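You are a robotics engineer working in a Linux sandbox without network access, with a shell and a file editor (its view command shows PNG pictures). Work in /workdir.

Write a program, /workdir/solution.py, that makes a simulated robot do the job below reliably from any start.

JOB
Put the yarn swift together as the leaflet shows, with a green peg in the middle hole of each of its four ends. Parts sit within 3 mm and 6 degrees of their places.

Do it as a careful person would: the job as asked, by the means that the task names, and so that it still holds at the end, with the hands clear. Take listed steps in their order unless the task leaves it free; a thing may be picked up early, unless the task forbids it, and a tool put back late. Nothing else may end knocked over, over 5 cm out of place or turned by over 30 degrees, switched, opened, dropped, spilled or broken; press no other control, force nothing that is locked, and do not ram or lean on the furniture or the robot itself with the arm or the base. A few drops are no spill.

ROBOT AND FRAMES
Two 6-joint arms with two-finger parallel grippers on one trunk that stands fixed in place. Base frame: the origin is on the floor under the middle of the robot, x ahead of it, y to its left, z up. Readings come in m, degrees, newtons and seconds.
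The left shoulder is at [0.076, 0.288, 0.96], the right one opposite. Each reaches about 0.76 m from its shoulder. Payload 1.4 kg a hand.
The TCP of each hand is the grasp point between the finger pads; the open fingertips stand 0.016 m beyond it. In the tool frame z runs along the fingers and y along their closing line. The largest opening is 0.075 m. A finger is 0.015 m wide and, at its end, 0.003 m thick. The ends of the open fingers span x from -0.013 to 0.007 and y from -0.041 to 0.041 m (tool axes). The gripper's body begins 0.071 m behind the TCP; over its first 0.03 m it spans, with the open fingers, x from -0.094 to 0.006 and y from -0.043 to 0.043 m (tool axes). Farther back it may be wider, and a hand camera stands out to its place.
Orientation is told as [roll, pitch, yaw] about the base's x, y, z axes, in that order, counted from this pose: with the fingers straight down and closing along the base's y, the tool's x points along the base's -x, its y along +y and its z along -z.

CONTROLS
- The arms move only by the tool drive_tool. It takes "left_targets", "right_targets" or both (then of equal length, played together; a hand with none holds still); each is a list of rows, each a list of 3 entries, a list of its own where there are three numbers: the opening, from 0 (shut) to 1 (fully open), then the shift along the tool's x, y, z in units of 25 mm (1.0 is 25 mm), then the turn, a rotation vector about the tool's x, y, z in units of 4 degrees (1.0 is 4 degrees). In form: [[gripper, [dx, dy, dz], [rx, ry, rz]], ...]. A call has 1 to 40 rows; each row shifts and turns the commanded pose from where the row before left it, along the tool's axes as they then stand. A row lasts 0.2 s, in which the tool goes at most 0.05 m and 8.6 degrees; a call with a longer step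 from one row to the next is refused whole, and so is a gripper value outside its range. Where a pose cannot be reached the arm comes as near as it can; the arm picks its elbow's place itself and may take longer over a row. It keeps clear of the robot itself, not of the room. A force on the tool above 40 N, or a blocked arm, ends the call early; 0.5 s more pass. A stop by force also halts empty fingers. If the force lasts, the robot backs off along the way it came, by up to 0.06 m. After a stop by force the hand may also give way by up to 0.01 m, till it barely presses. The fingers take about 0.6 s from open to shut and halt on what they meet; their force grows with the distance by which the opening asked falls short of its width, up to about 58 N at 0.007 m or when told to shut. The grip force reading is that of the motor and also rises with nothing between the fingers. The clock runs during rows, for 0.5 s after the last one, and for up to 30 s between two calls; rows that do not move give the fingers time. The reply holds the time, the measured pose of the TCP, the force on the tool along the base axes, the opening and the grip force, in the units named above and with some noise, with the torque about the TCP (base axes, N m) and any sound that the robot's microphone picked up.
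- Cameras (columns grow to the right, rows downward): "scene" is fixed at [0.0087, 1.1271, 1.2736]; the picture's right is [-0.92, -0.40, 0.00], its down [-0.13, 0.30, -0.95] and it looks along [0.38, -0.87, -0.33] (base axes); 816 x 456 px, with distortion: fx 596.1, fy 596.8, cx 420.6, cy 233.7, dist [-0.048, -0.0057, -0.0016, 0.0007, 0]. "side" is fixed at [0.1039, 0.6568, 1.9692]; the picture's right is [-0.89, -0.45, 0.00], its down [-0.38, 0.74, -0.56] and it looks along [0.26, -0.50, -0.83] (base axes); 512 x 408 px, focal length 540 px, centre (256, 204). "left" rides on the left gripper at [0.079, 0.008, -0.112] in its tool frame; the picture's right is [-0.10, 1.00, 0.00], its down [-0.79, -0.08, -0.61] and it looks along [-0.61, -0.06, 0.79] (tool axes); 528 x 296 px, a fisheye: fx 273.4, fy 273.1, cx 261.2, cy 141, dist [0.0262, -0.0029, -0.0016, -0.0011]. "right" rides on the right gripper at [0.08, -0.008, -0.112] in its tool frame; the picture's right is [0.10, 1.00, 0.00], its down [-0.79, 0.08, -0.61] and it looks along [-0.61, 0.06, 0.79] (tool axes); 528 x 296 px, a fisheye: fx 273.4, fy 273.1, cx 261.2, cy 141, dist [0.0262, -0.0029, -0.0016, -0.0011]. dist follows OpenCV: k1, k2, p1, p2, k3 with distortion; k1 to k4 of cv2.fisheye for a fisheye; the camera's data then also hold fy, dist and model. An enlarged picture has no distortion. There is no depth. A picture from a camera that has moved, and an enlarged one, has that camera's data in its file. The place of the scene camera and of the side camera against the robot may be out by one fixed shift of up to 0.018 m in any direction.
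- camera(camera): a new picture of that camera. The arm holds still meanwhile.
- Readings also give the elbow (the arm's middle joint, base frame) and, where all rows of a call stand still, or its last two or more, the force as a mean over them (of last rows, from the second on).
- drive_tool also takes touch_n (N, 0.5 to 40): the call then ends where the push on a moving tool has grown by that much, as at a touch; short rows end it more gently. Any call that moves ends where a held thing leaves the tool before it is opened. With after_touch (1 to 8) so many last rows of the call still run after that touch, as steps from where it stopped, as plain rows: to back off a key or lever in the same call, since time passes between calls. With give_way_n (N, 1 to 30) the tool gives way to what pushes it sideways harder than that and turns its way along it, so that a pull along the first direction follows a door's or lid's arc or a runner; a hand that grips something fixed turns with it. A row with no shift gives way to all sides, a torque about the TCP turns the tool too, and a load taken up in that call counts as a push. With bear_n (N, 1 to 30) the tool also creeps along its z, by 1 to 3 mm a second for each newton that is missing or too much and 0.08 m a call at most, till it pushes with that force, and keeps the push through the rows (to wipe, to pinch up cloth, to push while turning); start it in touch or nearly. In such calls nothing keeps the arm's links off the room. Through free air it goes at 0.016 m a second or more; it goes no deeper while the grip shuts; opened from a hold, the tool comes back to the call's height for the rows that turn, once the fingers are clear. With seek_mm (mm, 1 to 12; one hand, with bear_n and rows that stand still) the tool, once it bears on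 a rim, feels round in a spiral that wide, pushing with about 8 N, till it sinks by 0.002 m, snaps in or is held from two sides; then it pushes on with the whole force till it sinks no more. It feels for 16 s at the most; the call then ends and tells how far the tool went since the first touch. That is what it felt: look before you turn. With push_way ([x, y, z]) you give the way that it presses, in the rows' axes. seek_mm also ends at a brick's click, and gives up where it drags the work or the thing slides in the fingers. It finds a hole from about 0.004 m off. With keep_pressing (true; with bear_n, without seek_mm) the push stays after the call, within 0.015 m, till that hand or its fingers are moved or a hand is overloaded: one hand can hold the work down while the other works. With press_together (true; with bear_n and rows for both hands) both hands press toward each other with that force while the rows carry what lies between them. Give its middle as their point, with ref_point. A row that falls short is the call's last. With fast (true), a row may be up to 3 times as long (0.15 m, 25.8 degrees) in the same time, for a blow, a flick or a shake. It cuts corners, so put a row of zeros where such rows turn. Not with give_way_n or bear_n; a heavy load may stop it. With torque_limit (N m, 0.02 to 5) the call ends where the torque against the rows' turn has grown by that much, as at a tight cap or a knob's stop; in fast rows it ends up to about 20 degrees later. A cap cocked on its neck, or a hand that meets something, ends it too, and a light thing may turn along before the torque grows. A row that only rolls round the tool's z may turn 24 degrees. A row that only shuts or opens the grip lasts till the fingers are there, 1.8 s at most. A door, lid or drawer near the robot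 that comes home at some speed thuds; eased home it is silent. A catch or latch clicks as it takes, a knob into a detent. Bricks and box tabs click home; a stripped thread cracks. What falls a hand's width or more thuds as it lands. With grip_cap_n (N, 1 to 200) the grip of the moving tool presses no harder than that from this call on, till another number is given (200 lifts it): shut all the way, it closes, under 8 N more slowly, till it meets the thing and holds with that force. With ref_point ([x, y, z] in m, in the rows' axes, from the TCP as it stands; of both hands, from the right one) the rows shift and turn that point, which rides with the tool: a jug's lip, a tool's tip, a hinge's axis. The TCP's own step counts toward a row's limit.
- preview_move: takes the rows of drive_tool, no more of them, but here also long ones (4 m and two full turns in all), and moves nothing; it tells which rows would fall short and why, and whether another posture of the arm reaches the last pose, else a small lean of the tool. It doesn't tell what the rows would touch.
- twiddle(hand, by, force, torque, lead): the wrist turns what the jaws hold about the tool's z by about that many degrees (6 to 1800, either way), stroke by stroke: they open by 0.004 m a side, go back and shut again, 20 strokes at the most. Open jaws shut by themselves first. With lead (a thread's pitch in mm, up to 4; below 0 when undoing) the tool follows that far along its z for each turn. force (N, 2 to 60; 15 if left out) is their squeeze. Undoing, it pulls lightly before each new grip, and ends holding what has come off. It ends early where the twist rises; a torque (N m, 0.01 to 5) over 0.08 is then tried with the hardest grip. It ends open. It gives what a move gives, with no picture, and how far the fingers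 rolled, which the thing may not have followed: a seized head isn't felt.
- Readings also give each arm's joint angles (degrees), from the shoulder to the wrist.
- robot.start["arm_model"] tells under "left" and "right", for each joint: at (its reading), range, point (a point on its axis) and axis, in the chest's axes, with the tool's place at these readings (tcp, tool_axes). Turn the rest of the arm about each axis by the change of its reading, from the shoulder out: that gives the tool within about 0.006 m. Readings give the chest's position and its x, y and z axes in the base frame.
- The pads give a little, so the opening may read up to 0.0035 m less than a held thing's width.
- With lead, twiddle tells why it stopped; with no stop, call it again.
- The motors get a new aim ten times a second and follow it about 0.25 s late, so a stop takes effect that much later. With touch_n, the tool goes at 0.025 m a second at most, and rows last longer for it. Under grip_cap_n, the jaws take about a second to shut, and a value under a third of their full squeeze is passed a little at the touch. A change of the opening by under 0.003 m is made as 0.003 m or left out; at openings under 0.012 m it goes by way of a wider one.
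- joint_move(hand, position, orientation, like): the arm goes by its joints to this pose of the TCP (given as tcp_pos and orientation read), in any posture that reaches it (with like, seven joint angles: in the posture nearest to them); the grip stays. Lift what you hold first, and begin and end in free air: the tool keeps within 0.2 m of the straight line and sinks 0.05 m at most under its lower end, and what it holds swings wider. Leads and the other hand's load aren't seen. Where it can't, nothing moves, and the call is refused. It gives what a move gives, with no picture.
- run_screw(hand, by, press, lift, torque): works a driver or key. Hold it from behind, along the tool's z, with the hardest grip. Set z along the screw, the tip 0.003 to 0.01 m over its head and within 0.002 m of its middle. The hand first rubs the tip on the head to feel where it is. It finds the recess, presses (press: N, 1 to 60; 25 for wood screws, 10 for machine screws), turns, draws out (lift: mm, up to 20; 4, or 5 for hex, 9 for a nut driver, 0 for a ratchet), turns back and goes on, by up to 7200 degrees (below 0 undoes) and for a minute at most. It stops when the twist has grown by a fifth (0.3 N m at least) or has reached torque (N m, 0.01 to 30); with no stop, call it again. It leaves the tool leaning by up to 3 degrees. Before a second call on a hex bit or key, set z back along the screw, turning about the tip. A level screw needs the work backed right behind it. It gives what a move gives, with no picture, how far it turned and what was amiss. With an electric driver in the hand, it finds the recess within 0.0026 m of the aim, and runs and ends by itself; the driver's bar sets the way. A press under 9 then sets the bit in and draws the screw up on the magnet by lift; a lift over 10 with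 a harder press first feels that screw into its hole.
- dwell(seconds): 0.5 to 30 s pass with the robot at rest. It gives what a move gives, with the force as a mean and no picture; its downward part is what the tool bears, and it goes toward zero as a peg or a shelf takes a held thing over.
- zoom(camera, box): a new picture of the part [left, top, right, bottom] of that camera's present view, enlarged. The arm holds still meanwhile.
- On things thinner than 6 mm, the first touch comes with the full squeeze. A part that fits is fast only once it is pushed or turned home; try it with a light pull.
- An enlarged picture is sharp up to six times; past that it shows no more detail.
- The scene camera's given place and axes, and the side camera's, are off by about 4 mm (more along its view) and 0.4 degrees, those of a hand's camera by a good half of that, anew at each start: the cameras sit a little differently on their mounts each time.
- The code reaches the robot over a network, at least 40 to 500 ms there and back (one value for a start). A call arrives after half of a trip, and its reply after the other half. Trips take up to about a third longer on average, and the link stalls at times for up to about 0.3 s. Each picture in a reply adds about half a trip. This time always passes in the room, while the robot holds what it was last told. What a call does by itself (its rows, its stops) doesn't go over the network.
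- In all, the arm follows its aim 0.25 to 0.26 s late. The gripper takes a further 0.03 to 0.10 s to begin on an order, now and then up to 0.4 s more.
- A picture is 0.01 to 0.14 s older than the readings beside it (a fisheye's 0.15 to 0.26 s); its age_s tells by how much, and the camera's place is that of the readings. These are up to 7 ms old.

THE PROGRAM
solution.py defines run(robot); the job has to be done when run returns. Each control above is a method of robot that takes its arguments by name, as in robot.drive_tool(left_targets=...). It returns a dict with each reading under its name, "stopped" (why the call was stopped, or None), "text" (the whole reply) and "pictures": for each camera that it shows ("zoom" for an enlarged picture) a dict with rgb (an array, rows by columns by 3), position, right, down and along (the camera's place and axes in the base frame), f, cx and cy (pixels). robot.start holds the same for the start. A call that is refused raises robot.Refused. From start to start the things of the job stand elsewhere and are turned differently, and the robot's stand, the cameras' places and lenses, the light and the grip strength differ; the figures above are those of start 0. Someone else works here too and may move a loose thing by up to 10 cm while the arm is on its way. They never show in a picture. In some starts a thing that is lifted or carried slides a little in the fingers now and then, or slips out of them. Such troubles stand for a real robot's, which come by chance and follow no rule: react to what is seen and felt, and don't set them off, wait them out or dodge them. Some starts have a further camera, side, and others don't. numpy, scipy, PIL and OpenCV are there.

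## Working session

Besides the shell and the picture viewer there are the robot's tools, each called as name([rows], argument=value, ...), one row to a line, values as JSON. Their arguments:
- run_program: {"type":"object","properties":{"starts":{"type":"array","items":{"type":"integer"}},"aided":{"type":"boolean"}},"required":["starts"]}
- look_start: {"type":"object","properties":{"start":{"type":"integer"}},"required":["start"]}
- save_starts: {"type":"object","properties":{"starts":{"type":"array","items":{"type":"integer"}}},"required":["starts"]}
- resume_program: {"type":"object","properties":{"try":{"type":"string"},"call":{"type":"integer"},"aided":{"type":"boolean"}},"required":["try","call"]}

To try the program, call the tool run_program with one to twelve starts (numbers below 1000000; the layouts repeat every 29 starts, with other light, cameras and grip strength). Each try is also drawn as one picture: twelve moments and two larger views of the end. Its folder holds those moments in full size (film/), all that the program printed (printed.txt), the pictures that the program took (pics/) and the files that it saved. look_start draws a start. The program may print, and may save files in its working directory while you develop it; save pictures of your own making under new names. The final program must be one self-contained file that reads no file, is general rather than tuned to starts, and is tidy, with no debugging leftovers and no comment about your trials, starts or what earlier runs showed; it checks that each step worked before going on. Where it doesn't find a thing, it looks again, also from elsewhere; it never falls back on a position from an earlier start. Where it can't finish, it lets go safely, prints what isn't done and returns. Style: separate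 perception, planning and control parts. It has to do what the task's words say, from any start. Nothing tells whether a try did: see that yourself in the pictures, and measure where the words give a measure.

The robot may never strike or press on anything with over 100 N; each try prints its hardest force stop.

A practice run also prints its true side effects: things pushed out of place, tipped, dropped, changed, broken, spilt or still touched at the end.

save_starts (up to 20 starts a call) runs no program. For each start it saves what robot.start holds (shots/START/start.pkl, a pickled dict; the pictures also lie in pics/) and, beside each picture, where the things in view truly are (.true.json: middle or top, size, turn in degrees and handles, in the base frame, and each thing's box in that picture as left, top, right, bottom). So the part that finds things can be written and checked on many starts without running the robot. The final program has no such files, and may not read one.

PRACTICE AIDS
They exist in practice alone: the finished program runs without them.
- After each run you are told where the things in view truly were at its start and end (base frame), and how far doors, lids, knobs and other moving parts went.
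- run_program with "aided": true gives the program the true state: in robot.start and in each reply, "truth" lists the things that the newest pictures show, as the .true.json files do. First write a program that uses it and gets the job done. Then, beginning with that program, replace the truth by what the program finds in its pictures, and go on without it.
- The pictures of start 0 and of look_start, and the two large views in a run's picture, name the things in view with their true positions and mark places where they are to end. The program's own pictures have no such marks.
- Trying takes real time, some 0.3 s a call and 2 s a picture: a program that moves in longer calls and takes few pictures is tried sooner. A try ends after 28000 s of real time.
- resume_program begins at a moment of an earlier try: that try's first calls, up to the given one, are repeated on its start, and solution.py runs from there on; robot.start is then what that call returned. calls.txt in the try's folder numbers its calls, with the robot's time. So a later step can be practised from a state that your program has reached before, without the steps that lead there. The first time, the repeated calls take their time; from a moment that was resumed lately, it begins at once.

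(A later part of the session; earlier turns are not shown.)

```bash
cd /workdir; sed -n 420,560p src/b_perception.py; cat src/c_planning.py
```

```text
        return self.swift @ turn("z", 0.0 if name in STAND else self.spin) @ self.built[name]

    def expected(self, name):
        """The thing as remembered; set exactly level if it seems to rest as it should."""
        item = self.things[name]
        if item.held:
            return item
        x, y, z = item.place
        on_board = any(board.shape.distance(carry(inverse(board.pose), [(x, y, TABLE + 0.003)]))[0] < 0
                       for board in self.boards())
        if item.shape is DISC:
            rest, lean = TABLE + on_board * BOARD_SIZE[2] + DISC_HEIGHT / 2, 0.3
        elif item.shape.boxes:
            rest, lean = TABLE + on_board * RAIL_TOP + BAR_HEIGHT / 2, 0.1
        else:
            rest, lean = TABLE + SOCKET_TOP, 1.2
        yaw = 3 if item.shape.boxes else 0.01
        if name in self.built:
            rocks = name not in STAND and "upper arm" in self.built
            return Item(item.shape, self.place_of(name), spread(3, 0.4, max(lean, 1.0 * rocks), yaw))
        if lean_of(item.pose) < 2.5 and abs(z - rest) < 0.005:
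            return Item(item.shape, level(x, y, rest, yaw_of(item.pose)), spread(5, 0.4, lean, yaw))
        return Item(item.shape, item.pose, spread(5, 3, (1, 2) if item.shape.boxes else 3, yaw))

    def update(self, items):
        """Remembers the items; hidden parts of the swift follow those that were seen."""
        self.things.update(items)
        on_pin = {name: items[name] for name in self.built if name in items and name not in PEGS}
        if not on_pin:
            return

        def turned(names):
            turns = [wrap(yaw_of(on_pin[name].pose) - yaw_of(self.place_of(name)), 180)
                     for name in names if name in on_pin]
            return np.mean(turns) if turns else 0.0

        weights = [item.pose[:2, :2] @ np.linalg.inv(np.linalg.inv(item.information)[:2, :2]) @ item.pose[:2, :2].T
                   for item in on_pin.values()]
        centre = np.linalg.solve(sum(weights), sum(w @ item.place[:2] for w, item in zip(weights, on_pin.values())))
        self.swift = level(*centre, self.swift[2, 3], yaw_of(self.swift) + turned(FEET))
        self.spin += turned(ARMS)
        for name in set(self.built) - set(items):
            self.things[name] = replace(self.things[name], pose=self.place_of(name))


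class Sighting:
    """What one picture shows: the items found in it, and its camera as corrected by them."""

    def __init__(self, picture, scene):
        self.picture, self.scene, self.items = picture, scene, {}

    def _cover(self, names):
        things = {**self.scene.things, **self.items}
        return [item for name, item in things.items() if name not in names and item.shape is not BOARD]

    def _accept(self, picture, items):
        motion = picture.pose @ inverse(self.picture.pose)
        self.items = {**{name: item.moved(motion) for name, item in self.items.items()}, **items}
        self.picture = picture

    def in_view(self, item):
        return self.picture.shows(carry(item.pose, item.shape.edges["point"])).mean()

    def confirm(self, guesses):
        """Fits the guesses together and keeps those that the picture bears out."""
        guesses = {name: item for name, item in guesses.items() if self.in_view(item) > 0.1}
        swift = [name for name in self.scene.built if name in guesses]
        loose = [[name] for name, item in guesses.items()
                 if name not in swift and not item.held and item.shape is not BOARD]
        guesses.update({name: self._better_hold(name, item) for name, item in guesses.items() if item.held})
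        for group in [swift] * bool(swift) + loose:
            others = self._cover(guesses) + [item for name, item in guesses.items() if name not in group]
            guesses.update(zip(group, self._better_start([guesses[name] for name in group], others)))
        while guesses:
            picture, items = fit(self.picture, list(guesses.values()), self._cover(guesses))
            found = {name: item for name, item in zip(guesses, items) if item.found}
            if len(found) == len(guesses):
                return self._accept(picture, found)
            guesses = {name: guesses[name] for name in found}

    def _better_start(self, guesses, others):
        """The guesses as they are, or shifted over the table together if that fits better."""
        motion = slide(self.picture, guesses, guesses + others)
        slid = [guess.moved(motion) for guess in guesses]
        distance, angle = apart(guesses[0].pose, slid[0].pose)
        if distance < 0.003 and angle < 1:
            return guesses

        def borne_out(start):
            items = fit(self.picture, start, others)[1]
            return sum(item.support * item.seen for item in items) / (10 + sum(item.seen for item in items))

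        return max(guesses, slid, key=borne_out)

    def _better_hold(self, name, guess):
        """The guess at a held part, allowing for it to have pivoted or slid between the fingers."""
        tool, others = self.picture.tool, self._cover([name])
        loose = replace(guess, spread=guess.spread * (2, 2, 4, 2, 2, 2))
        starts = [loose.moved(shift(z=-sink) @ tool @ turn("y", pivot) @ inverse(tool))
                  for pivot in (0, 4, -4, 8, -8, 13, -13, 19, -19, 26, -26) for sink in (0.0, 0.006, 0.012)]
        best = guess
        for start in [guess, *starts]:
            best = max(best, fit(self.picture, [start], others)[1][0], key=lambda item: item.support * item.found)
            if best.support > 0.78:
                break
        return replace(guess, pose=best.pose)

    def is_twin(self, name, item):
        """Whether the middle of this bar looks more like that of its look-alike."""
        if item.shape not in TWINS:
            return False
        twin = Item(TWINS[item.shape], item.pose, spread(1, 1, 0.3, 0.3))
        own = replace(twin, shape=item.shape)
        merits = [fit(self.picture, [guess], self._cover([name]))[1][0].merit for guess in (own, twin)]
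        return merits[1] >= merits[0]

    def discover(self, name):
        """Searches the whole picture for a thing; returns whether it is there."""
        shape, trials = SHAPES[name], []
        taken = [item for other, item in {**self.scene.things, **self.items}.items()
                 if other != name and item.shape.colour == shape.colour]
        for guess in spot(self.picture, shape):
            gap = 0.15 if shape is BOARD else 0.025
            if all(np.linalg.norm(guess.place[:2] - other.place[:2]) > gap for other in taken):
                trial = copy.copy(self)
                trial.confirm({name: guess})
                item = trial.items.get(name)
                if trial.picture is not self.picture and trial.in_view(item) > 0.7 \
                        and trial.picture.shows(item.place[None])[0] and not trial.is_twin(name, item):
                    trials.append(trial)
        if trials:
            best = max(trials, key=lambda trial: trial.items[name].support)
            self.picture, self.items = best.picture, best.items
        return bool(trials)


# ======================================================================================
# Planning
# ======================================================================================

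SIDES = {"left": 1, "right": -1}
PEG_HOLE = HOLE_OFFSETS[1]
DISC_SEAT = (BAR_HEIGHT + DISC_HEIGHT) / 2
ARM_SEAT = BAR_HEIGHT + DISC_HEIGHT
SHIFTING_COST = 15.0    # what it takes to be worth moving the base before building on it


@dataclass
class Grip:
    """A way to hold a part."""
    tool: np.ndarray    # the tool's pose in the part's frame
    width: float
    opening: float      # of the fingers on the way to the part and away from it
    depth: float        # how far the fingertips reach down past the part's top
    cost: float


@dataclass
class Transfer:
    """How one hand takes a part, turned by spin about its axis, and sets it down again."""
    side: str
    grip: Grip
    spin: float
    seat_spin: float
    cost: float


def grip_at(x, tip_height, tilt):
    """The tool pose whose lowest fingertip corner is at this height."""
    drop = 0.016 * np.cos(np.radians(tilt)) + 0.005 * np.sin(np.radians(tilt))
    return shift(x, 0, tip_height + drop) @ pointing(tilt)


def grips_for(shape):
    """The grips that suit a part, and the turns about its axis that leave it the same."""
    if shape is DISC:
        return [Grip(grip_at(-0.012 * np.sin(np.radians(tilt)) - 0.002, -0.0035, tilt), 2 * DISC_RADIUS, 0.066,
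                     0.01, (tilt / 12)**2) for tilt in (5, 15, 25, 35, 42)], range(0, 360, 15)
    if shape.colour == GREEN:
        return [Grip(grip_at(0.0, PEG_LENGTH - depth, tilt), 2 * PEG_RADIUS, 0.04, depth,
                     ((tilt - 15) / 10)**2 + 100 * (0.05 - depth))
                for tilt in (10, 20, 28, 35, 42) for depth in (0.05, 0.03)], range(0, 360, 15)
    return [Grip(grip_at(-offset, -0.0045, tilt), BAR_WIDTH, 0.052, 0.014,
                 ((tilt - 15) / 9)**2 + 700 * (offset - 0.048))
            for tilt in (5, 15, 25, 35) for offset in (0.048, 0.065)], (0, 180)


def nearest_gap(points, things):
    return min([item.shape.distance(carry(inverse(item.pose), points)).min() for item in things], default=1.0)


def reach_cost(margin):
    return np.where(margin > 2, np.maximum(38 - margin, 0)**2 / 30, np.inf)


def crowding_cost(tool, opening, things):
    fingers, body = (carry(tool, points) for points in gripper_points(opening))
    raised_things = [item for item in things if item.shape is not BOARD]
    gap = min(nearest_gap(fingers, raised_things), nearest_gap(body, things) - 0.005,
              body[:, 2].min() - TABLE - 0.005)
    return 2000 * max(0.0, 0.012 - gap) if gap > 0 else 100 - 5000 * gap


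def best_spin(arm, pose, grip, spins, things):
    """The cheapest way to have the tool at a part in this pose: its cost and its spin."""
    tools = np.array([pose @ turn("z", spin) @ grip.tool for spin in spins])
    costs = reach_cost(np.minimum(arm.margin(tools), arm.margin(raised(tools, 0.05))))
    costs = costs + 0.02 * abs(arm.read_joints(tools)[0][:, 5])
    best = (np.inf, 0.0)
    for k in np.argsort(costs):
        if costs[k] < best[0]:
            best = min(best, (costs[k] + crowding_cost(tools[k], grip.opening, things), spins[k]))
    return best


def plan_transfer(arms, item, seat, things):
    """The easiest way for one hand to bring the item to its seat, or None."""
    grips, spins = grips_for(item.shape)
    plans = []
    for arm, grip in itertools.product(arms, grips):
        (take, spin), (put, seat_spin) = (best_spin(arm, pose, grip, spins, things) for pose in (item.pose, seat))
        plans.append(Transfer(arm.side, grip, spin, seat_spin, take + put + grip.cost))
    best = min(plans, key=lambda plan: plan.cost)
    return best if np.isfinite(best.cost) else None


def footprint(half_length, step=0.02):
    """Points around a bar that lies along x."""
    xs = np.linspace(-half_length, half_length, round(2 * half_length / step) + 1)
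    return np.array([(x, y, 0) for x in xs for y in (-BAR_WIDTH / 2, BAR_WIDTH / 2)])


def site_costs(sites, bar_arm, peg_arm, boards, loose):
    """What it would cost to build the swift with its base at each of these poses."""
    def cheapest(arm, seats, shape, spins):
        costs = [reach_cost(arm.margin(raised(seats @ turn("z", spin) @ grip.tool, 0.04))) + grip.cost
                 for grip in grips_for(shape)[0] for spin in spins]
        return np.min(costs, axis=0)

    costs = sum(2 * cheapest(bar_arm, sites @ level(0, 0, ARM_SEAT, yaw), FOOT, (0, 180)) for yaw in (0, 90))
    for yaw in range(0, 360, 90):
        holes = (sites @ turn("z", yaw) @ shift(PEG_HOLE, 0, ARM_SEAT + BAR_HEIGHT / 2))[:, :3, 3]
        away = holes - ARM_ROOT[peg_arm.side]
        seats = np.tile(np.eye(4), (len(sites), 1, 1))
        seats[:, :3, 3] = holes
        seats[:, :3, :3] = Rotation.from_rotvec(np.outer(np.arctan2(away[:, 1], away[:, 0]), UP)).as_matrix()
        costs = costs + cheapest(peg_arm, seats, PEG, (0,))
    bar = footprint(FOOT_LENGTH / 2)
    cross = np.r_[bar, carry(turn("z", 90), bar)]
    feet = (cross @ sites[:, :3, :3].transpose(0, 2, 1) + sites[:, None, :3, 3]).reshape(-1, 3)
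    gaps = [np.ones(len(feet))]
    for item in boards + loose:
        feet[:, 2] = item.place[2] - 0.002 * (item.shape is BOARD)
        gaps.append(item.shape.distance(carry(inverse(item.pose), feet)) - 0.02 * (item.shape is DISC))
    gap = np.min(gaps, axis=0).reshape(len(sites), -1).min(axis=1)
    return costs + np.where(gap > 0.012, 1000 * np.maximum(0.03 - gap, 0), np.inf)


def plan_site(arms, scene):
    """Where to build: the base's own pose, or a pose between the boards that suits both arms."""
    base, boards = scene.things["base"], scene.boards()
    loose = scene.besides("base", *BOARDS)
    bar_arm, peg_arm = sorted(arms, key=lambda arm: -SIDES[arm.side] * scene.things["cross foot"].place[1])
    rim = np.concatenate([carry(board.pose, board.shape.edges["point"]) for board in boards])
    table = cv2.convexHull(rim[:, :2].astype(np.float32))
    sites = np.array([level(x, y, TABLE + BAR_HEIGHT / 2, yaw)
                      for x in np.arange(0.3, 0.66, 0.015) for y in np.arange(-0.27, 0.28, 0.015)
                      if cv2.pointPolygonTest(table, (x, y), True) > 0.115 for yaw in range(0, 180, 15)])
    costs = site_costs(np.r_[base.pose[None], sites], bar_arm, peg_arm, boards, loose)
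    best = (costs[0], None)
    for k in np.argsort(costs[1:])[:40]:
        if costs[k + 1] + SHIFTING_COST < best[0]:
            transfer = plan_transfer(arms, base, sites[k], scene.besides("base"))
            if transfer:
                best = min(best, (costs[k + 1] + SHIFTING_COST + 0.2 * transfer.cost, k), key=lambda pair: pair[0])
    return None if best[1] is None else sites[best[1]]


def overview(arm, point, swing=0.0, distance=0.45):
    """A tool pose from which the hand's camera has the surroundings of the point in clear view."""
    away = np.subtract(point[:2], ARM_ROOT[arm.side][:2])
    yaw = np.degrees(np.arctan2(away[1], away[0])) + swing
    poses = np.array([level(*point[:2], TABLE, yaw) @ pointing(tilt) @ turn("y", -18) @ shift(z=-distance)
                      @ turn("y", 18) @ shift(-0.079, 0, 0.112) for tilt in (10, 20, 30, 40, 50)])
    return poses[np.argmax(np.minimum(arm.margin(poses), 20))]


def blend(side, start, end, shares):
    """Poses on the straight line between two, turning as the joints would."""
    first, last = joints_of(side, np.array([start, end]))[0]
    poses = [forward(side, first + share * (last - first)) for share in shares]
    return [rigid(pose[:3, :3], start[:3, 3] + share * (end - start)[:3, 3]) for pose, share in zip(poses, shares)]


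def plan_route(arm, start, goal, opening, load, things):
    """Waypoints to the goal: straight if the way is free, else as little higher as needed."""
    points = np.concatenate([*gripper_points(opening), load])

    def gap(poses):
        return nearest_gap(np.concatenate([carry(pose, points) for pose in poses]), things)

    needed = min(0.018, 0.9 * gap([start]), 0.9 * gap([goal]))
    for lift in np.arange(0.0, 0.2, 0.02):
        height = min(start[2, 3], goal[2, 3]) + lift
        first, last = (raised(pose, max(0.0, height - pose[2, 3])) for pose in (start, goal))
        if gap(blend(arm.side, first, last, np.linspace(0, 1, 25))) >= needed:
            break
    return [first, last, goal]
```

```bash
cd /workdir; cat src/d_control.py src/e_job.py
```

```text
# ======================================================================================
# Control
# ======================================================================================

ROW_SHIFT, ROW_TURN, ROWS_PER_CALL = 0.025, 4.0, 40
LARGEST_LAG = np.array([0.006, 0.006, 0.02, 0.03, 0.03, 0.03])
WIDE_VIEW = np.radians([-41, -31, 41, 31])


class Mishap(Exception):
    """A step went wrong in a way that calls for a fresh look and another go."""


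class Hand:
    """One arm with its gripper and camera; all poses are true ones, as far as they are known."""

    def __init__(self, robot, side):
        self.robot, self.side, self.arm = robot, side, ArmModel(side)
        self._note(robot.start)
        self.lens = robot.start["pictures"][side]
        self.mount = self.told_mount = inverse(self.read) @ camera_pose(self.lens)
        self.aim, self.order = self.read, min(1.0, self.opening / FULL_OPENING)
        self.lag, self.gains = np.zeros(6), None

    def _note(self, reply):
        angles = reply[f"{self.side}_orientation"]
        self.read = rigid(Rotation.from_euler("xyz", angles, degrees=True).as_matrix() @ FINGERS_DOWN,
                          reply[f"{self.side}_tcp_pos"])
        self.opening = reply[f"{self.side}_gripper_width"]

    @property
    def pose(self):
        return self.arm.true_pose(self.read)

    def _drive(self, aims, **options):
        """Sends the commanded pose through the aims; returns why it was stopped, if it was."""
        aims = [self.aim, *aims, aims[-1]]
        steps = [untwist(inverse(first) @ second) for first, second in zip(aims, aims[1:])]
        rows = [[self.order, (step[:3] / ROW_SHIFT).tolist(), (np.degrees(step[3:]) / ROW_TURN).tolist()]
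                for step in steps]
        for first in range(0, len(rows), ROWS_PER_CALL):
            reply = self.robot.drive_tool(**{f"{self.side}_targets": rows[first:first + ROWS_PER_CALL]}, **options)
            self._note(reply)
            if reply["stopped"]:
                self.aim = self.read
                return reply["stopped"]
        self.aim = aims[-1]
        return None

    def _glide(self, waypoints, pace):
        """Rows' aims through the waypoints, easing in and out of each leg."""
        aims, start = [], self.aim
        for end in waypoints:
            joints = joints_of(self.side, np.array([start, end]))[0]
            distance, angle = apart(start, end)
            count = int(np.ceil(max(distance / pace, angle / 4, np.ptp(joints, axis=0).max() / 4.5) - 0.01))
            shares = (1 - np.cos(np.pi * np.arange(1, count) / max(count, 1))) / 2
            aims += blend(self.side, start, end, shares) + [end] * (count > 0)
            start = end
        return aims or [start]

    def move(self, *waypoints, pace=0.025):
        """Goes through free air; ends within a few millimetres of the last waypoint."""
        stopped = self._drive(self._glide([self.arm.read_pose(pose) for pose in waypoints], pace))
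        distance, angle = apart(self.aim, self.read)
        if distance > 0.03 or angle > 5:
            self.aim = self.read
        return stopped

    def nudge(self, *waypoints, pace=0.008, touching=False):
        """Goes through poses nearby, making up for what the arm trails its command by in free air."""
        if not touching:
            self.lag = np.clip(sway_between(self.read, self.aim), -LARGEST_LAG, LARGEST_LAG)
        goals = [self.arm.read_pose(pose) for pose in waypoints]
        return self._drive(self._glide([swayed(goal[:3, 3], self.lag) @ goal for goal in goals], pace))

    def give(self, point):
        """The motion by which the soft arm yields to one newton that pushes up at the point."""
        joints, tip = joints_of(self.side, self.read)[0], self.pose[:3, 3]
        slopes = np.array([sway_between(self.read, forward(self.side, joints + 0.01 * step)) for step in np.eye(6)])
        slopes /= np.radians(0.01)
        return slopes.T @ (slopes @ np.r_[UP, np.cross(point - tip, UP)] / JOINT_STIFFNESS)

    def press(self, point, force):
        """Pushes straight down at the point with about this force, and lets up again."""
        low = swayed(self.aim[:3, 3], -force * self.give(point)) @ self.aim
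        return self._drive(blend(self.side, self.aim, low, [0.2, 0.4, 0.6, 0.8, 1, 1, 1, 0.6, 0.3, 0]))

    def set_opening(self, opening):
        self.order = opening / FULL_OPENING
        self._drive([self.aim] * 3)

    def view_of(self, points):
        """The angles, left, top, right and bottom, within which the camera sees the points."""
        local = carry(inverse(self.pose @ self.mount), points)
        angles = unit(local[:, :2]) * np.arctan2(np.hypot(local[:, 0], local[:, 1]), local[:, 2])[:, None]
        return np.r_[angles.min(axis=0) - 0.05, angles.max(axis=0) + 0.05]

    def picture(self, view=WIDE_VIEW):
        height, width = self.lens["rgb"].shape[:2]
        box = np.clip(view * self.lens["f"] + [self.lens["cx"], self.lens["cy"]] * 2, 0, [width, height] * 2)
        shot = self.robot.zoom(camera=self.side, box=[int(edge) for edge in box])["pictures"]["zoom"]
        self.read = camera_pose(shot) @ inverse(self.told_mount)
        picture = Picture(shot, self.mount, *self.arm.expect(self.read), self.opening, self.gains)
        self.gains = picture.gains
        return picture

    def recentre(self, offset):
        """Takes in that the camera shows the middle of the jaws this far along the tool's y."""
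        self.mount = shift(y=-offset) @ self.mount
        self.arm.errors[13] += 1000 * offset

    def learn(self, picture, corrected):
        self.arm.learn(self.read, picture.doubt, corrected.tool, corrected.doubt)


# ======================================================================================
# The job
# ======================================================================================

SURVEY_POINTS = [(0.47, 0.3), (0.48, 0.04), (0.64, 0.3), (0.36, 0.26), (0.62, 0.05), (0.7, 0.4), (0.36, 0.0)]


class Unfinished(Exception):
    """The job cannot be taken any further."""


@dataclass
class Step:
    """A part and where it belongs."""
    name: str
    place: np.ndarray   # the part's final pose, in the frame of its host
    host: str           # the part that it goes into; None for the swift's axis or the table
    gate: float         # its height over that place where it meets the pin or the hole
    force: float = 4.0  # the hardest push for it, in newtons


def misfit(pose, seat):
    """Height over the seat, distance from its axis, lean and turn."""
    local = inverse(seat) @ pose
    return local[2, 3], np.hypot(*local[:2, 3]), lean_of(local), abs(wrap(yaw_of(local), 180))


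class Builder:
    def __init__(self, robot):
        self.hands = {side: Hand(robot, side) for side in SIDES}
        self.arms = [hand.arm for hand in self.hands.values()]
        self.scene = Scene()
        self.hand = None        # the hand at work; the other one waits aside
        self.load = None        # the name of what it holds
        self.in_hand = None     # that part's pose in the tool frame

    # ---- moving about

    def travel(self, goal):
        hand, load = self.hand, np.zeros((0, 3))
        if self.load:
            load = carry(self.in_hand, self.scene.things[self.load].shape.edges["point"][::3])
        hand.move(*plan_route(hand.arm, hand.pose, goal, hand.opening, load, self.scene.besides(self.load)))

    def park(self):
        if self.hand:
            self.travel(level(0.24, 0.34 * SIDES[self.hand.side], TABLE + 0.28) @ pointing(10))
        self.hand = None

    def use(self, side):
        if self.hand is not self.hands[side]:
            self.park()
            self.hand = self.hands[side]
        return self.hand

    # ---- looking

    def look(self, view=WIDE_VIEW, unsure=(), missing=()):
        """Takes a picture, updates the scene and the arm's model; returns the names seen."""
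        scene, picture = self.scene, self.hand.picture(view)
        if self.load:
            shape = scene.things[self.load].shape
            doubt = spread((0.4, 1), 0.5, (0.7, 1.5), 0.7 if shape.boxes else 0.01)
            scene.things[self.load] = Item(shape, picture.tool @ self.in_hand, doubt, True, inverse(self.in_hand)[:3, 3])
        sighting = Sighting(picture, scene)
        for name in missing:
            sighting.discover(name)
        scene.things.update(sighting.items)
        guesses = {name: scene.expected(name) for name, item in scene.things.items() if name not in BOARDS
                   and picture.remoteness(item.place) < max(0.55, 1.2 * item.remoteness)}
        for name in unsure:
            item = scene.things[name]
            guesses[name] = Item(item.shape, item.pose, spread(3, 3, 3, 3 if item.shape.boxes else 0.01))
        sighting.confirm(guesses)
        scene.update(sighting.items)
        self.hand.learn(picture, sighting.picture)
        if self.load in sighting.items:
            self.in_hand = inverse(sighting.picture.tool) @ sighting.items[self.load].pose
        return set(sighting.items)

    def survey(self):
        """Looks the table over with both hands until every thing is found."""
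        for side in SIDES:
            self.use(side)
        for swing, (x, y), side in itertools.product((0, 35, -35), SURVEY_POINTS, ("right", "left")):
            missing = [name for name in SHAPES if name not in self.scene.things]
            if not missing:
                return
            hand = self.use(side)
            self.travel(overview(hand.arm, (x, y * SIDES[side]), swing))
            self.look(missing=missing)
        raise Unfinished("could not find the " + ", ".join(missing))

    def search(self, name, around):
        """Looks for a thing that is no longer where it was: nearby first, then all over."""
        self.scene.things.pop(name, None)
        side = self.hand.side
        for swing in (0, 40, -40):
            hand = self.use(side)
            self.travel(overview(hand.arm, around, swing, distance=0.38))
            if name in self.look(missing=[name]):
                return
        self.survey()

    def check_on(self, name):
        if name not in self.look():
            self.search(name, self.scene.things[name].place)
            raise Mishap(f"the {name} was not where it had been")

    # ---- handling

    def seat(self, step):
        return (self.scene.things[step.host].pose if step.host else self.scene.swift) @ step.place

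    def take(self, name, plan):
        hand, grip, things = self.use(plan.side), plan.grip, self.scene.things
        things[name] = replace(things[name], pose=things[name].pose @ turn("z", plan.spin))

        def grasp(height=0.0):
            return raised(things[name].pose @ grip.tool, height)

        hand.set_opening(grip.opening)
        self.travel(grasp(grip.depth + 0.05))
        for height in (grip.depth + 0.014, 0.002):
            self.check_on(name)
            hand.nudge(grasp(height))
        for _ in range(4):
            self.check_on(name)
            distance, angle = apart(hand.pose, grasp())
            if distance < 0.0022 and angle < 2:
                break
            hand.nudge(grasp())
        in_hand = inverse(hand.pose) @ things[name].pose
        hand.set_opening(0.0)
        if abs(hand.opening - grip.width) > 0.005:
            hand.set_opening(grip.opening)
            hand.move(raised(hand.pose, grip.depth + 0.04))
            raise Mishap(f"the fingers did not close on the {name}")
        self.load, self.in_hand = name, in_hand
        if things[name].shape is SEATED_PEG:
            things[name] = replace(things[name], shape=PEG)
        hand.move(raised(hand.pose, 0.04), pace=0.008)
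        self.watch_load(grip)
        offset = carry(self.in_hand, grip.tool[:3, 3])[1]
        hand.recentre(offset)
        self.in_hand = shift(y=-offset) @ self.in_hand

    def watch_load(self, grip, view=WIDE_VIEW):
        """Looks at the held part and what is around it; returns the names seen."""
        name = self.load
        if self.hand.opening < grip.width - 0.008:
            self.load = None
            self.search(name, self.hand.pose[:3, 3])
            raise Mishap(f"the {name} slipped out of the fingers")
        seen = self.look(view)
        if name not in seen:
            raise Unfinished(f"lost sight of the {name} in the hand")
        return seen

    def measure(self, step, plan):
        """The held part's misfit, from one picture that shows both the part and its seat."""
        hand, view = self.hand, WIDE_VIEW
        if self.scene.things[step.name].shape is PEG:
            around = carry(self.seat(step), corners((-0.04, -0.04, 0), (0.04, 0.04, 0)))
            view = hand.view_of(np.r_[around, carry(hand.pose @ self.in_hand, [(0, 0, PEG_LENGTH + 0.005)])])
        seen = self.watch_load(plan.grip, view)
        if self.scene.built and not seen & ({step.host} if step.host else set(FEET)):
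            raise Unfinished("lost sight of the swift")
        return misfit(self.scene.things[step.name].pose, self.seat(step) @ turn("z", plan.seat_spin))

    def tool_at(self, step, plan, height):
        """The tool pose that holds the part this high over its seat."""
        return self.seat(step) @ turn("z", plan.seat_spin) @ shift(z=height) @ inverse(self.in_hand)

    def miss(self, step):
        """How far the held part's leading end is from the seat's axis, along the room's x and y."""
        seat, part = self.seat(step), self.scene.things[step.name]
        end = carry(part.pose, (0, 0, -TENON_LENGTH * (part.shape is PEG)))
        return (end - carry(seat, (0, 0, carry(inverse(seat), end)[2])))[:2]

    def thread(self, step, plan):
        """Gets the held part started on the pin or in its hole, in short steps with a look after each."""
        hand, gate = self.hand, step.gate
        aim, blocked = np.zeros(2), 0
        for _ in range(40):
            height, _, lean, twisted = self.measure(step, plan)
            height, miss = height - gate, self.miss(step)
            if height < -0.0055:
                return
            touching = height < 0.001
            blocked = (blocked + 1) * touching
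            if blocked > 4 or touching and np.linalg.norm(miss) > 0.0035:
                aim, goal = np.zeros(2), 0.009
            elif touching:
                aim, goal = aim - miss, height - 0.005
            else:
                ready = np.linalg.norm(miss) < 0.0012 and max(lean, twisted) < 1.5
                goal = -0.003 if ready and height < 0.006 else max(0.0035, height - max(0.005, 0.6 * height))
            hand.nudge(shift(*aim) @ self.tool_at(step, plan, gate + goal), pace=0.013, touching=touching)
        raise Unfinished(f"the {step.name} would not go in")

    def sink(self, step, plan):
        """Lowers the held part the rest of the way and presses it home."""
        hand, force = self.hand, 3.0
        height = misfit(hand.pose @ self.in_hand, self.seat(step))[0]
        for _ in range(10):
            hand.nudge(self.tool_at(step, plan, max(height - 0.022, -0.003)), touching=step.gate > 0)
            if height < 0.019:
                hand.press(self.seat(step)[:3, 3], force)
                force = min(1.6 * force, step.force)
            height = self.measure(step, plan)[0]
            if height < 0.002 or height < 0.004 and not step.gate:
                return

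    def let_go(self, grip):
        hand, name, things = self.hand, self.load, self.scene.things
        shape = things[name].shape
        things[name] = Item(SEATED_PEG if shape is PEG else shape, things[name].pose)
        self.load = None
        hand.set_opening(grip.opening)
        hand.move(raised(hand.pose, grip.depth + 0.04), pace=0.012)

    def sits(self, step):
        item = self.scene.things[step.name]
        height, off, lean, _ = misfit(item.pose, self.seat(step))
        return max(abs(height), off) < (0.0025 if step.gate else 0.008) and lean < 3

    def perform(self, step):
        name, scene = step.name, self.scene
        for _ in range(6):
            plan = plan_transfer(self.arms, scene.things[name], self.seat(step), scene.besides(name))
            if plan is None:
                raise Unfinished(f"the {name} is out of reach")
            try:
                self.take(name, plan)
                self.travel(self.tool_at(step, plan, step.gate + 0.03))
                if step.gate:
                    self.thread(step, plan)
                else:
                    self.measure(step, plan)
                self.sink(step, plan)
                self.let_go(plan.grip)
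                if name not in self.look(unsure=[name]):
                    self.search(name, self.seat(step)[:3, 3])
                if self.sits(step):
                    return
            except Mishap as mishap:
                print(f"Trying again: {mishap}.")
        raise Unfinished(f"the {name} does not sit in its place")

    def add(self, step):
        self.perform(step)
        self.scene.built[step.name] = self.scene.built.get(step.host, np.eye(4)) @ step.place
        self.scene.update({step.name: self.scene.things[step.name]})
        self.scene.things[step.name].pose = self.scene.place_of(step.name)

    # ---- the leaflet's steps

    def build(self):
        scene, things = self.scene, self.scene.things
        self.survey()
        scene.swift = plan_site(self.arms, scene)
        if scene.swift is not None:
            self.perform(Step("base", np.eye(4), None, 0.0))
        scene.swift = level(*things["base"].place[:2], TABLE + BAR_HEIGHT / 2, yaw_of(things["base"].pose))
        scene.built["base"] = np.eye(4)
        self.add(Step("cross foot", turn("z", 90), None, PIN_TOP))
        self.add(Step("disc", shift(z=DISC_SEAT), None, PIN_TOP - BAR_HEIGHT / 2))
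        self.add(Step("lower arm", shift(z=ARM_SEAT), None, PIN_TOP - ARM_SEAT + BAR_HEIGHT / 2))
        self.add(Step("upper arm", turn("z", 90), "lower arm", PIN_TOP - ARM_SEAT))
        rack = np.mean([things[name].place for name in PEGS], axis=0)
        holes = [(arm, shift(way * PEG_HOLE, 0, BAR_HEIGHT / 2)) for arm in ARMS for way in (-1, 1)]
        holes.sort(key=lambda hole: -np.linalg.norm((scene.place_of(hole[0]) @ hole[1])[:3, 3] - rack))
        pegs = sorted(PEGS, key=lambda name: np.linalg.norm(things[name].place - scene.swift[:3, 3]))
        for name, (arm, hole) in zip(pegs, holes):
            self.add(Step(name, hole, arm, TENON_LENGTH, force=20.0))


def run(robot):
    builder = Builder(robot)
    try:
        builder.build()
        print("The yarn swift is together.")
    except Unfinished as reason:
        print(f"Not finished: {reason}.")
    builder.park()
```

```bash
cd /workdir; cat dev/z_debug.py dev/tr.sh dev/relook.py dev/c2.py dev/common.py dev/lint.py dev/t10.py; ls runs/020_start0 | head; ls shots
```

```text
# ---- development tracing (not part of the final program)
import pickle as _pickle, time as _time, traceback as _tb
_LOG = open("trace.txt", "w")
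_REC = []
_STATE = dict(call=0, pic=0, t=0.0, truth=None)
def _p(*a): print(*a, file=_LOG, flush=True)
def _f(v, n=1): return "[" + " ".join(f"{x:.{n}f}" for x in np.ravel(v)) + "]"
def _d(a, b):
    e = untwist(inverse(a) @ b); return _f(e[:3] * 1000) + _f(np.degrees(e[3:]))
class _Robot:
    def __init__(self, robot): self._r, self.start, self.Refused = robot, robot.start, robot.Refused
    def __getattr__(self, name):
        def call(**kw):
            r = getattr(self._r, name)(**kw)
            _STATE["call"] += 1; _STATE["t"] = r.get("time_s", _STATE["t"]); _STATE["last"] = r
            keep = {k: v for k, v in r.items() if k not in ("pictures", "text", "arm_model")}
            keep["pictures"] = {c: {k: v for k, v in p.items() if k != "rgb"} for c, p in (r.get("pictures") or {}).items()}
            _REC.append((name, kw, keep))
            for line in r.get("text", "").splitlines():
                if "sound" in line or "heard" in line or "stopped" in line or "short" in line: _p("   !!", _STATE["call"], line[:200])
            return r
        return call
def _wrap(cls, name, before=None, after=None):
    inner = getattr(cls, name)
    def outer(self, *a, **k):
        if before: before(self, *a, **k)
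        out = inner(self, *a, **k)
        if after: after(self, out, *a, **k)
        return out
    setattr(cls, name, outer)
_SHORT = {"one board": "B1", "other board": "B2", "base": "ba", "cross foot": "ft", "lower arm": "lo", "upper arm": "up", "disc": "di",
          "first peg": "p1", "second peg": "p2", "third peg": "p3", "fourth peg": "p4"}
_TRUE = {"base": "swift base", "cross foot": "dark cross foot", "disc": "bearing disc", "lower arm": "swift arm", "upper arm": "swift arm"}
def _off(name, item):
    c = [t["centre"][:2] for t in _STATE["last"].get("truth") or [] if t["name"].endswith(_TRUE.get(name) or ("yarn peg" if "peg" in name else "board"))]
    return min((item.place[:2] - np.array(x) for x in c), key=np.linalg.norm) * 1000 if c else None
def _looked(self, seen, *a, **k):
    th = self.scene.things
    s = " ".join(f"{_SHORT.get(n, n)}{min(99, th[n].support * 100):.0f}" for n in th if n in seen)
    offs = [o for o in (_off(n, th[n]) for n in seen) if o is not None]
    if offs: s += " W" + _f(np.median(offs, axis=0), 0)
    extra = ""
    step = _STATE.get("step")
    if step and step.name in th and step.name in seen:
        if self.load:
            extra = " seat" + _d(self.seat(step) @ turn("z", _STATE["plan"].seat_spin), th[step.name].pose) + " hand" + _d(inverse(_STATE["plan"].grip.tool), self.in_hand)
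        elif k.get("unsure"):
            extra = " sits" + _f(np.array(misfit(th[step.name].pose, self.seat(step))) * [1000, 1000, 1, 1])
        elif "plan" in _STATE:
            extra = " grasp" + _d(th[step.name].pose, self.hand.pose @ inverse(_STATE["plan"].grip.tool))
    if k.get("missing"):
        extra += "\n      " + " ".join(f"{_SHORT[n]}{_f(th[n].place, 3)}y{yaw_of(th[n].pose):.0f}l{lean_of(th[n].pose):.1f}" for n in th if n in seen) + "\n      errors" + _f(self.hand.arm.errors)
    _p(f"  #{_STATE['call']} {self.hand.side[0]} {s}{extra}")
_LOOKS = {}
def _plain(item):
    d = dict(vars(item)); d["shape"] = [k for k, v in globals().items() if v is item.shape][0]; return d
def _looking(self, *a, **k):
    h, sc = self.hand, self.scene
    _LOOKS[_STATE["call"] + 1] = copy.deepcopy(dict(args=a, kw=k, side=h.side, arm=vars(h.arm), hand=dict(read=h.read, opening=h.opening, gains=h.gains, mount=h.mount),
        scene={n: v for n, v in vars(sc).items() if n != "things"}, things={n: _plain(i) for n, i in sc.things.items()}, load=self.load, in_hand=self.in_hand,
        hands={sd: dict({k: v for k, v in vars(x).items() if k not in ("robot", "lens")}, arm=vars(x.arm)) for sd, x in self.hands.items()},
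        step=_STATE.get("step") and vars(_STATE["step"]), plan=_STATE.get("plan") and dict(vars(_STATE["plan"]), grip=vars(_STATE["plan"].grip))))
_wrap(Builder, "look", before=_looking, after=_looked)
def _taking(self, name, plan):
    _STATE["plan"] = plan
    _p(f"TAKE {name} #{_STATE['call']} t={_STATE['t']} {plan.side} tilt {lean_of(plan.grip.tool):.0f} x{plan.grip.tool[0,3]*1000:.0f} spins {plan.spin} {plan.seat_spin} cost {plan.cost:.0f} at {_f(self.scene.things[name].place, 3)}")
_wrap(Builder, "take", before=_taking)
_wrap(Builder, "perform", before=lambda self, step: (_STATE.update(step=step), _STATE.pop("plan", None), _p(f"STEP {step.name} seat {_f(self.seat(step)[:3,3],3)} yaw {yaw_of(self.seat(step)):.0f}")))
_wrap(Builder, "search", before=lambda self, name, *a, **k: _p("SEARCH", name))
_wrap(Builder, "miss", after=lambda self, out, step: _p("        miss r/t", _f(1000 * (turn("z", -yaw_of(self.hand.pose) + 180)[:2, :2] @ out)), "host lean %.1f z %.1f" % (lean_of(self.seat(step)), 1000 * self.seat(step)[2, 3])))
_wrap(Hand, "press", after=lambda self, out, point, force: _p(f"    press {force:.0f}"))
_wrap(Hand, "nudge", after=lambda self, out, *a, **k: _p(f"     nudge err{_f((self.pose - a[-1])[:3, 3] * 1000)} lag{_f(self.lag[:3] * 1000)} F{_f(_STATE['last'][self.side + '_force'], 0)} w{self.opening*1000:.1f}"))
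_wrap(Hand, "set_opening", after=lambda self, out, o: _p(f"     jaw {o*1000:.0f} -> {self.opening*1000:.1f}"))
_run = run
def run(robot):
    t0 = _time.time()
    try: _run(_Robot(robot))
    except Exception:
        _p(_tb.format_exc()); raise
    finally:
        _p(f"END real {_time.time() - t0:.0f}s cpu {_time.process_time():.0f}s calls {_STATE['call']}")
        _pickle.dump(dict(start=robot.start, calls=_REC, looks=_LOOKS), open("rec.pkl", "wb"))
#!/bin/sh
# tr.sh START [from-pattern] : newest trace of a start
f=$(ls -d /workdir/runs/*_start$1 | tail -1)/trace.txt
sed -n "/${2:-.}/,\$p" $f | grep -v -E "^ +(nudge|jaw|errors)" | cut -c1-${3:-150}
"""relook.py RUN call[:fit] ... : repeats these looks with the present source from the recorded state; overlays them"""
from common import *
def folder_of(a): return a if os.path.isdir(a) else sorted(glob.glob(f'/workdir/runs/*_start{a}'))[-1]
class Run:
    def __init__(s,folder):
        s.folder=folder; D=pickle.load(open(folder+'/rec.pkl','rb')); s.start,s.calls,s.looks=D['start'],D['calls'],D['looks']
        files=sorted(glob.glob(folder+'/pics/*_zoom.png'),key=lambda f:int(os.path.basename(f).split('_')[0]))
        s.files=dict(zip([n+1 for n,c in enumerate(s.calls) if c[0]=='zoom'],files))
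    def zoom(s,**k):
        r=dict(s.calls[s.n-1][2]); r['pictures']={'zoom':dict(r['pictures']['zoom'],rgb=cv2.imread(s.files[s.n])[...,::-1])}; return r
    def builder(s,n):
        s.n=n; L=copy.deepcopy(s.looks[n]); b=Builder(s); b.hand=h=b.hands[L['side']]
        vars(h.arm).update(L['arm']); vars(h).update(L["hand"]); vars(b.scene).update(L['scene']); b.load,b.in_hand=L['load'],L['in_hand']
        names={f for f in Item.__dataclass_fields__}
        b.scene.things.update({k:Item(**{**{f:v for f,v in d.items() if f in names},'shape':globals()[d['shape']]}) for k,d in L['things'].items()})
        return b,L
    def look(s,n,**over):
        """(builder, seen, fits, picture)"""
        b,L=s.builder(n); G=fit.__globals__; inner=G['fit']; fits=[]
        def spy(picture,items,others=()):
            r=inner(picture,items,others); fits.append((picture,items,others,r)); return r
        G['fit']=spy; pics=[]; b.hand.learn=lambda p,q:pics.append(q)
        try: seen=b.look(*L['args'],**{**L['kw'],**over})
        finally: G['fit']=inner
        return b,seen,fits,pics[0]
    def truth(s,n): return s.calls[n-1][2].get('truth') or []
if __name__=='__main__':
    ims=[]; R=None
    for a in sys.argv[1:]:
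        if a.startswith('s') or a.startswith('runs'): R=Run(folder_of(a[1:] if a[0]=='s' else a)); continue
        n=int(a.split(':')[0]); b,seen,fits,q=R.look(n)
        print(n,sorted(seen),len(fits),' | '.join(' '.join('%.2f/%d'%(i.support,i.seen) for i in f[3][1]) for f in fits[-6:]))
        if ':' in a:
            p,items,others,(q,res)=fits[int(a.split(':')[1])]; im=overlay(q,res,others,S=1)
        else: im=overlay(q,[b.scene.things[k] for k in seen],[v for k,v in b.scene.things.items() if k not in seen and v.shape is not BOARD],S=1)
        cv2.putText(im,a,(5,18),0,0.6,(0,255,0),2); ims.append(im)
    mont(ims,'/workdir/dev/m1.png',min(3,len(ims)))
"""c2.py RUN scale call:x0,y0,w,h ... : enlarged raw crops of recorded zooms"""
from relook import *
R=Run(folder_of(sys.argv[1])); S=int(sys.argv[2]); ims=[]
for a in sys.argv[3:]:
    n,b=a.split(':'); x,y,w,h=map(int,b.split(','))
    im=cv2.imread(R.files[int(n)])[y:y+h,x:x+w]
    im=np.clip((im/255.)**0.7*1.15,0,1)*255
    im=cv2.resize(im.astype(np.uint8),None,fx=S,fy=S,interpolation=cv2.INTER_CUBIC); cv2.putText(im,n,(5,18),0,0.6,(0,255,0),2); ims.append(im)
mont(ims,'/workdir/dev/m1.png',min(4,len(ims)))
import sys, pickle, time, glob, os
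sys.path.insert(0,'/workdir/dev')
from mont import mont
for _f in sorted(glob.glob('/workdir/src/[a-z]_*.py')):
    exec(compile(open(_f).read(), _f, 'exec'))
np.set_printoptions(precision=2, suppress=True, linewidth=170)
def rpose(r,h): return rigid(Rotation.from_euler('xyz', r[h+'_orientation'], degrees=True).as_matrix() @ FINGERS_DOWN, r[h+'_tcp_pos'])
def overlay(pic, items, others=(), S=1.5, gain=170):
    im=cv2.resize(np.clip(pic.rgb[...,::-1]*gain,0,255).astype(np.uint8),None,fx=S,fy=S,interpolation=cv2.INTER_CUBIC)
    for k,it in enumerate(items):
        e,o=visible_edges(pic,it,list(items)+list(others))
        if not len(e): continue
        f=match_edges(pic,it.pose,e,o,2.0); P=carry(it.pose,e['point']); miss=edge_equations(pic,P,f)[0]
        for u,g in zip(pic.project(P)[0],f.valid&(abs(miss)<1.2)):
            cv2.circle(im,tuple(((u+0.5)*S-0.5).round().astype(int)),1,(255,255,0) if g else (0,0,255),-1)
        cv2.putText(im,'%.2f/%d'%(it.support,it.seen),(5,40+18*k),0,0.5,(0,255,255),1)
    return im
"""names that are read somewhere but bound nowhere in reach"""
import dis, builtins, types, sys
src=open('/workdir/solution.py').read(); code=compile(src,'solution.py','exec')
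top={i.argval for i in dis.get_instructions(code) if i.opname in('STORE_NAME','STORE_GLOBAL')}; used=set()
def walk(c):
    for i in dis.get_instructions(c):
        if i.opname in('LOAD_GLOBAL','LOAD_NAME'):
            used.add(i.argval)
            if i.opname=='LOAD_GLOBAL' and i.argval not in top and not hasattr(builtins,i.argval): print('undefined',i.argval,'in',c.co_name)
    for k in c.co_consts:
        if isinstance(k,types.CodeType): walk(k)
walk(code); print('unused:',sorted(n for n in top-used if not n.startswith('_') and n!='run'))
from common import *
import json
def layout(s):
    seen={}
    for f in glob.glob(f'shots/{s}/pics/*.true.json'):
        d=json.load(open(f)); d=d.get('things',d) if isinstance(d,dict) else d
        for t in d: seen[(t['name'],tuple(t['centre']))]=t
    sc=Scene(); pegs=list(PEGS); boards=list(BOARDS)
    for t in seen.values():
        n=t['name']; x,y,z=t['centre']
        if n=='swift base': sc.things['base']=Item(BASE,level(x,y,0.749,t['yaw']))
        elif n=='dark cross foot': sc.things['cross foot']=Item(FOOT,level(x,y,z,t['yaw']))
        elif n=='swift arm': sc.things['lower arm' if t['tilt']<90 else 'upper arm']=Item(LOWER_ARM if t['tilt']<90 else UPPER_ARM_BAR,level(x,y,z,t['yaw']))
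        elif n=='bearing disc': sc.things['disc']=Item(DISC,level(x,y,z))
        elif 'peg board' in n or 'bar board' in n: sc.things[boards.pop(0)]=Item(BOARD,level(x,y,0.746,t['yaw']+90))
        elif 'yarn peg' in n: sc.things[pegs.pop(0)]=Item(SEATED_PEG,level(x,y,0.764))
    return sc
if __name__=='__main__':
  arms=[ArmModel('left'),ArmModel('right')]
  for s in range(19):
    sc=layout(s); t0=time.time()
    if len(sc.things)<11: print(s,'missing',set(SHAPES)-set(sc.things))
    if 'base' not in sc.things or 'cross foot' not in sc.things or len(sc.boards())<2: continue
    site=plan_site(arms,sc); b=sc.things['base']; t1=time.time()-t0
    out='%2d %.1fs base %.2f %.2f %4.0f -> '%(s,t1,*b.place[:2],yaw_of(b.pose))+('stay' if site is None else '%.2f %.2f %4.0f'%(*site[:2,3],yaw_of(site)))
    W=b.pose if site is None else site
    steps=([('base',W)] if site is not None else [])+[('cross foot',W@turn('z',90)),('disc',W@shift(z=DISC_SEAT)),('lower arm',W@shift(z=ARM_SEAT)),('upper arm',W@shift(z=ARM_SEAT)@turn('z',90))]+[(p,W@turn('z',90*k)@shift(PEG_HOLE,0,ARM_SEAT+0.009)) for k,p in enumerate(PEGS)]
    for n,seat in steps:
        if n not in sc.things: continue
        p=plan_transfer(arms,sc.things[n],seat,sc.besides(n))
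        if p is None: out+=' | %s NONE'%n[:4]
        else:
            a=arms[p.side=='right']
            out+=' | %s %s%.0f m%.0f/%.0f c%.0f'%(n[:2],p.side[0],lean_of(p.grip.tool),a.margin(sc.things[n].pose@turn('z',p.spin)@p.grip.tool),a.margin(seat@turn('z',p.seat_spin)@p.grip.tool),p.cost)
        sc.things[n].pose=seat
    print(out)
calls.txt
film
film.png
pics
printed.txt
rec.pkl
solution.py
trace.txt
0
1
10
11
12
13
14
15
16
17
18
2
3
4
5
6
7
8
9
```

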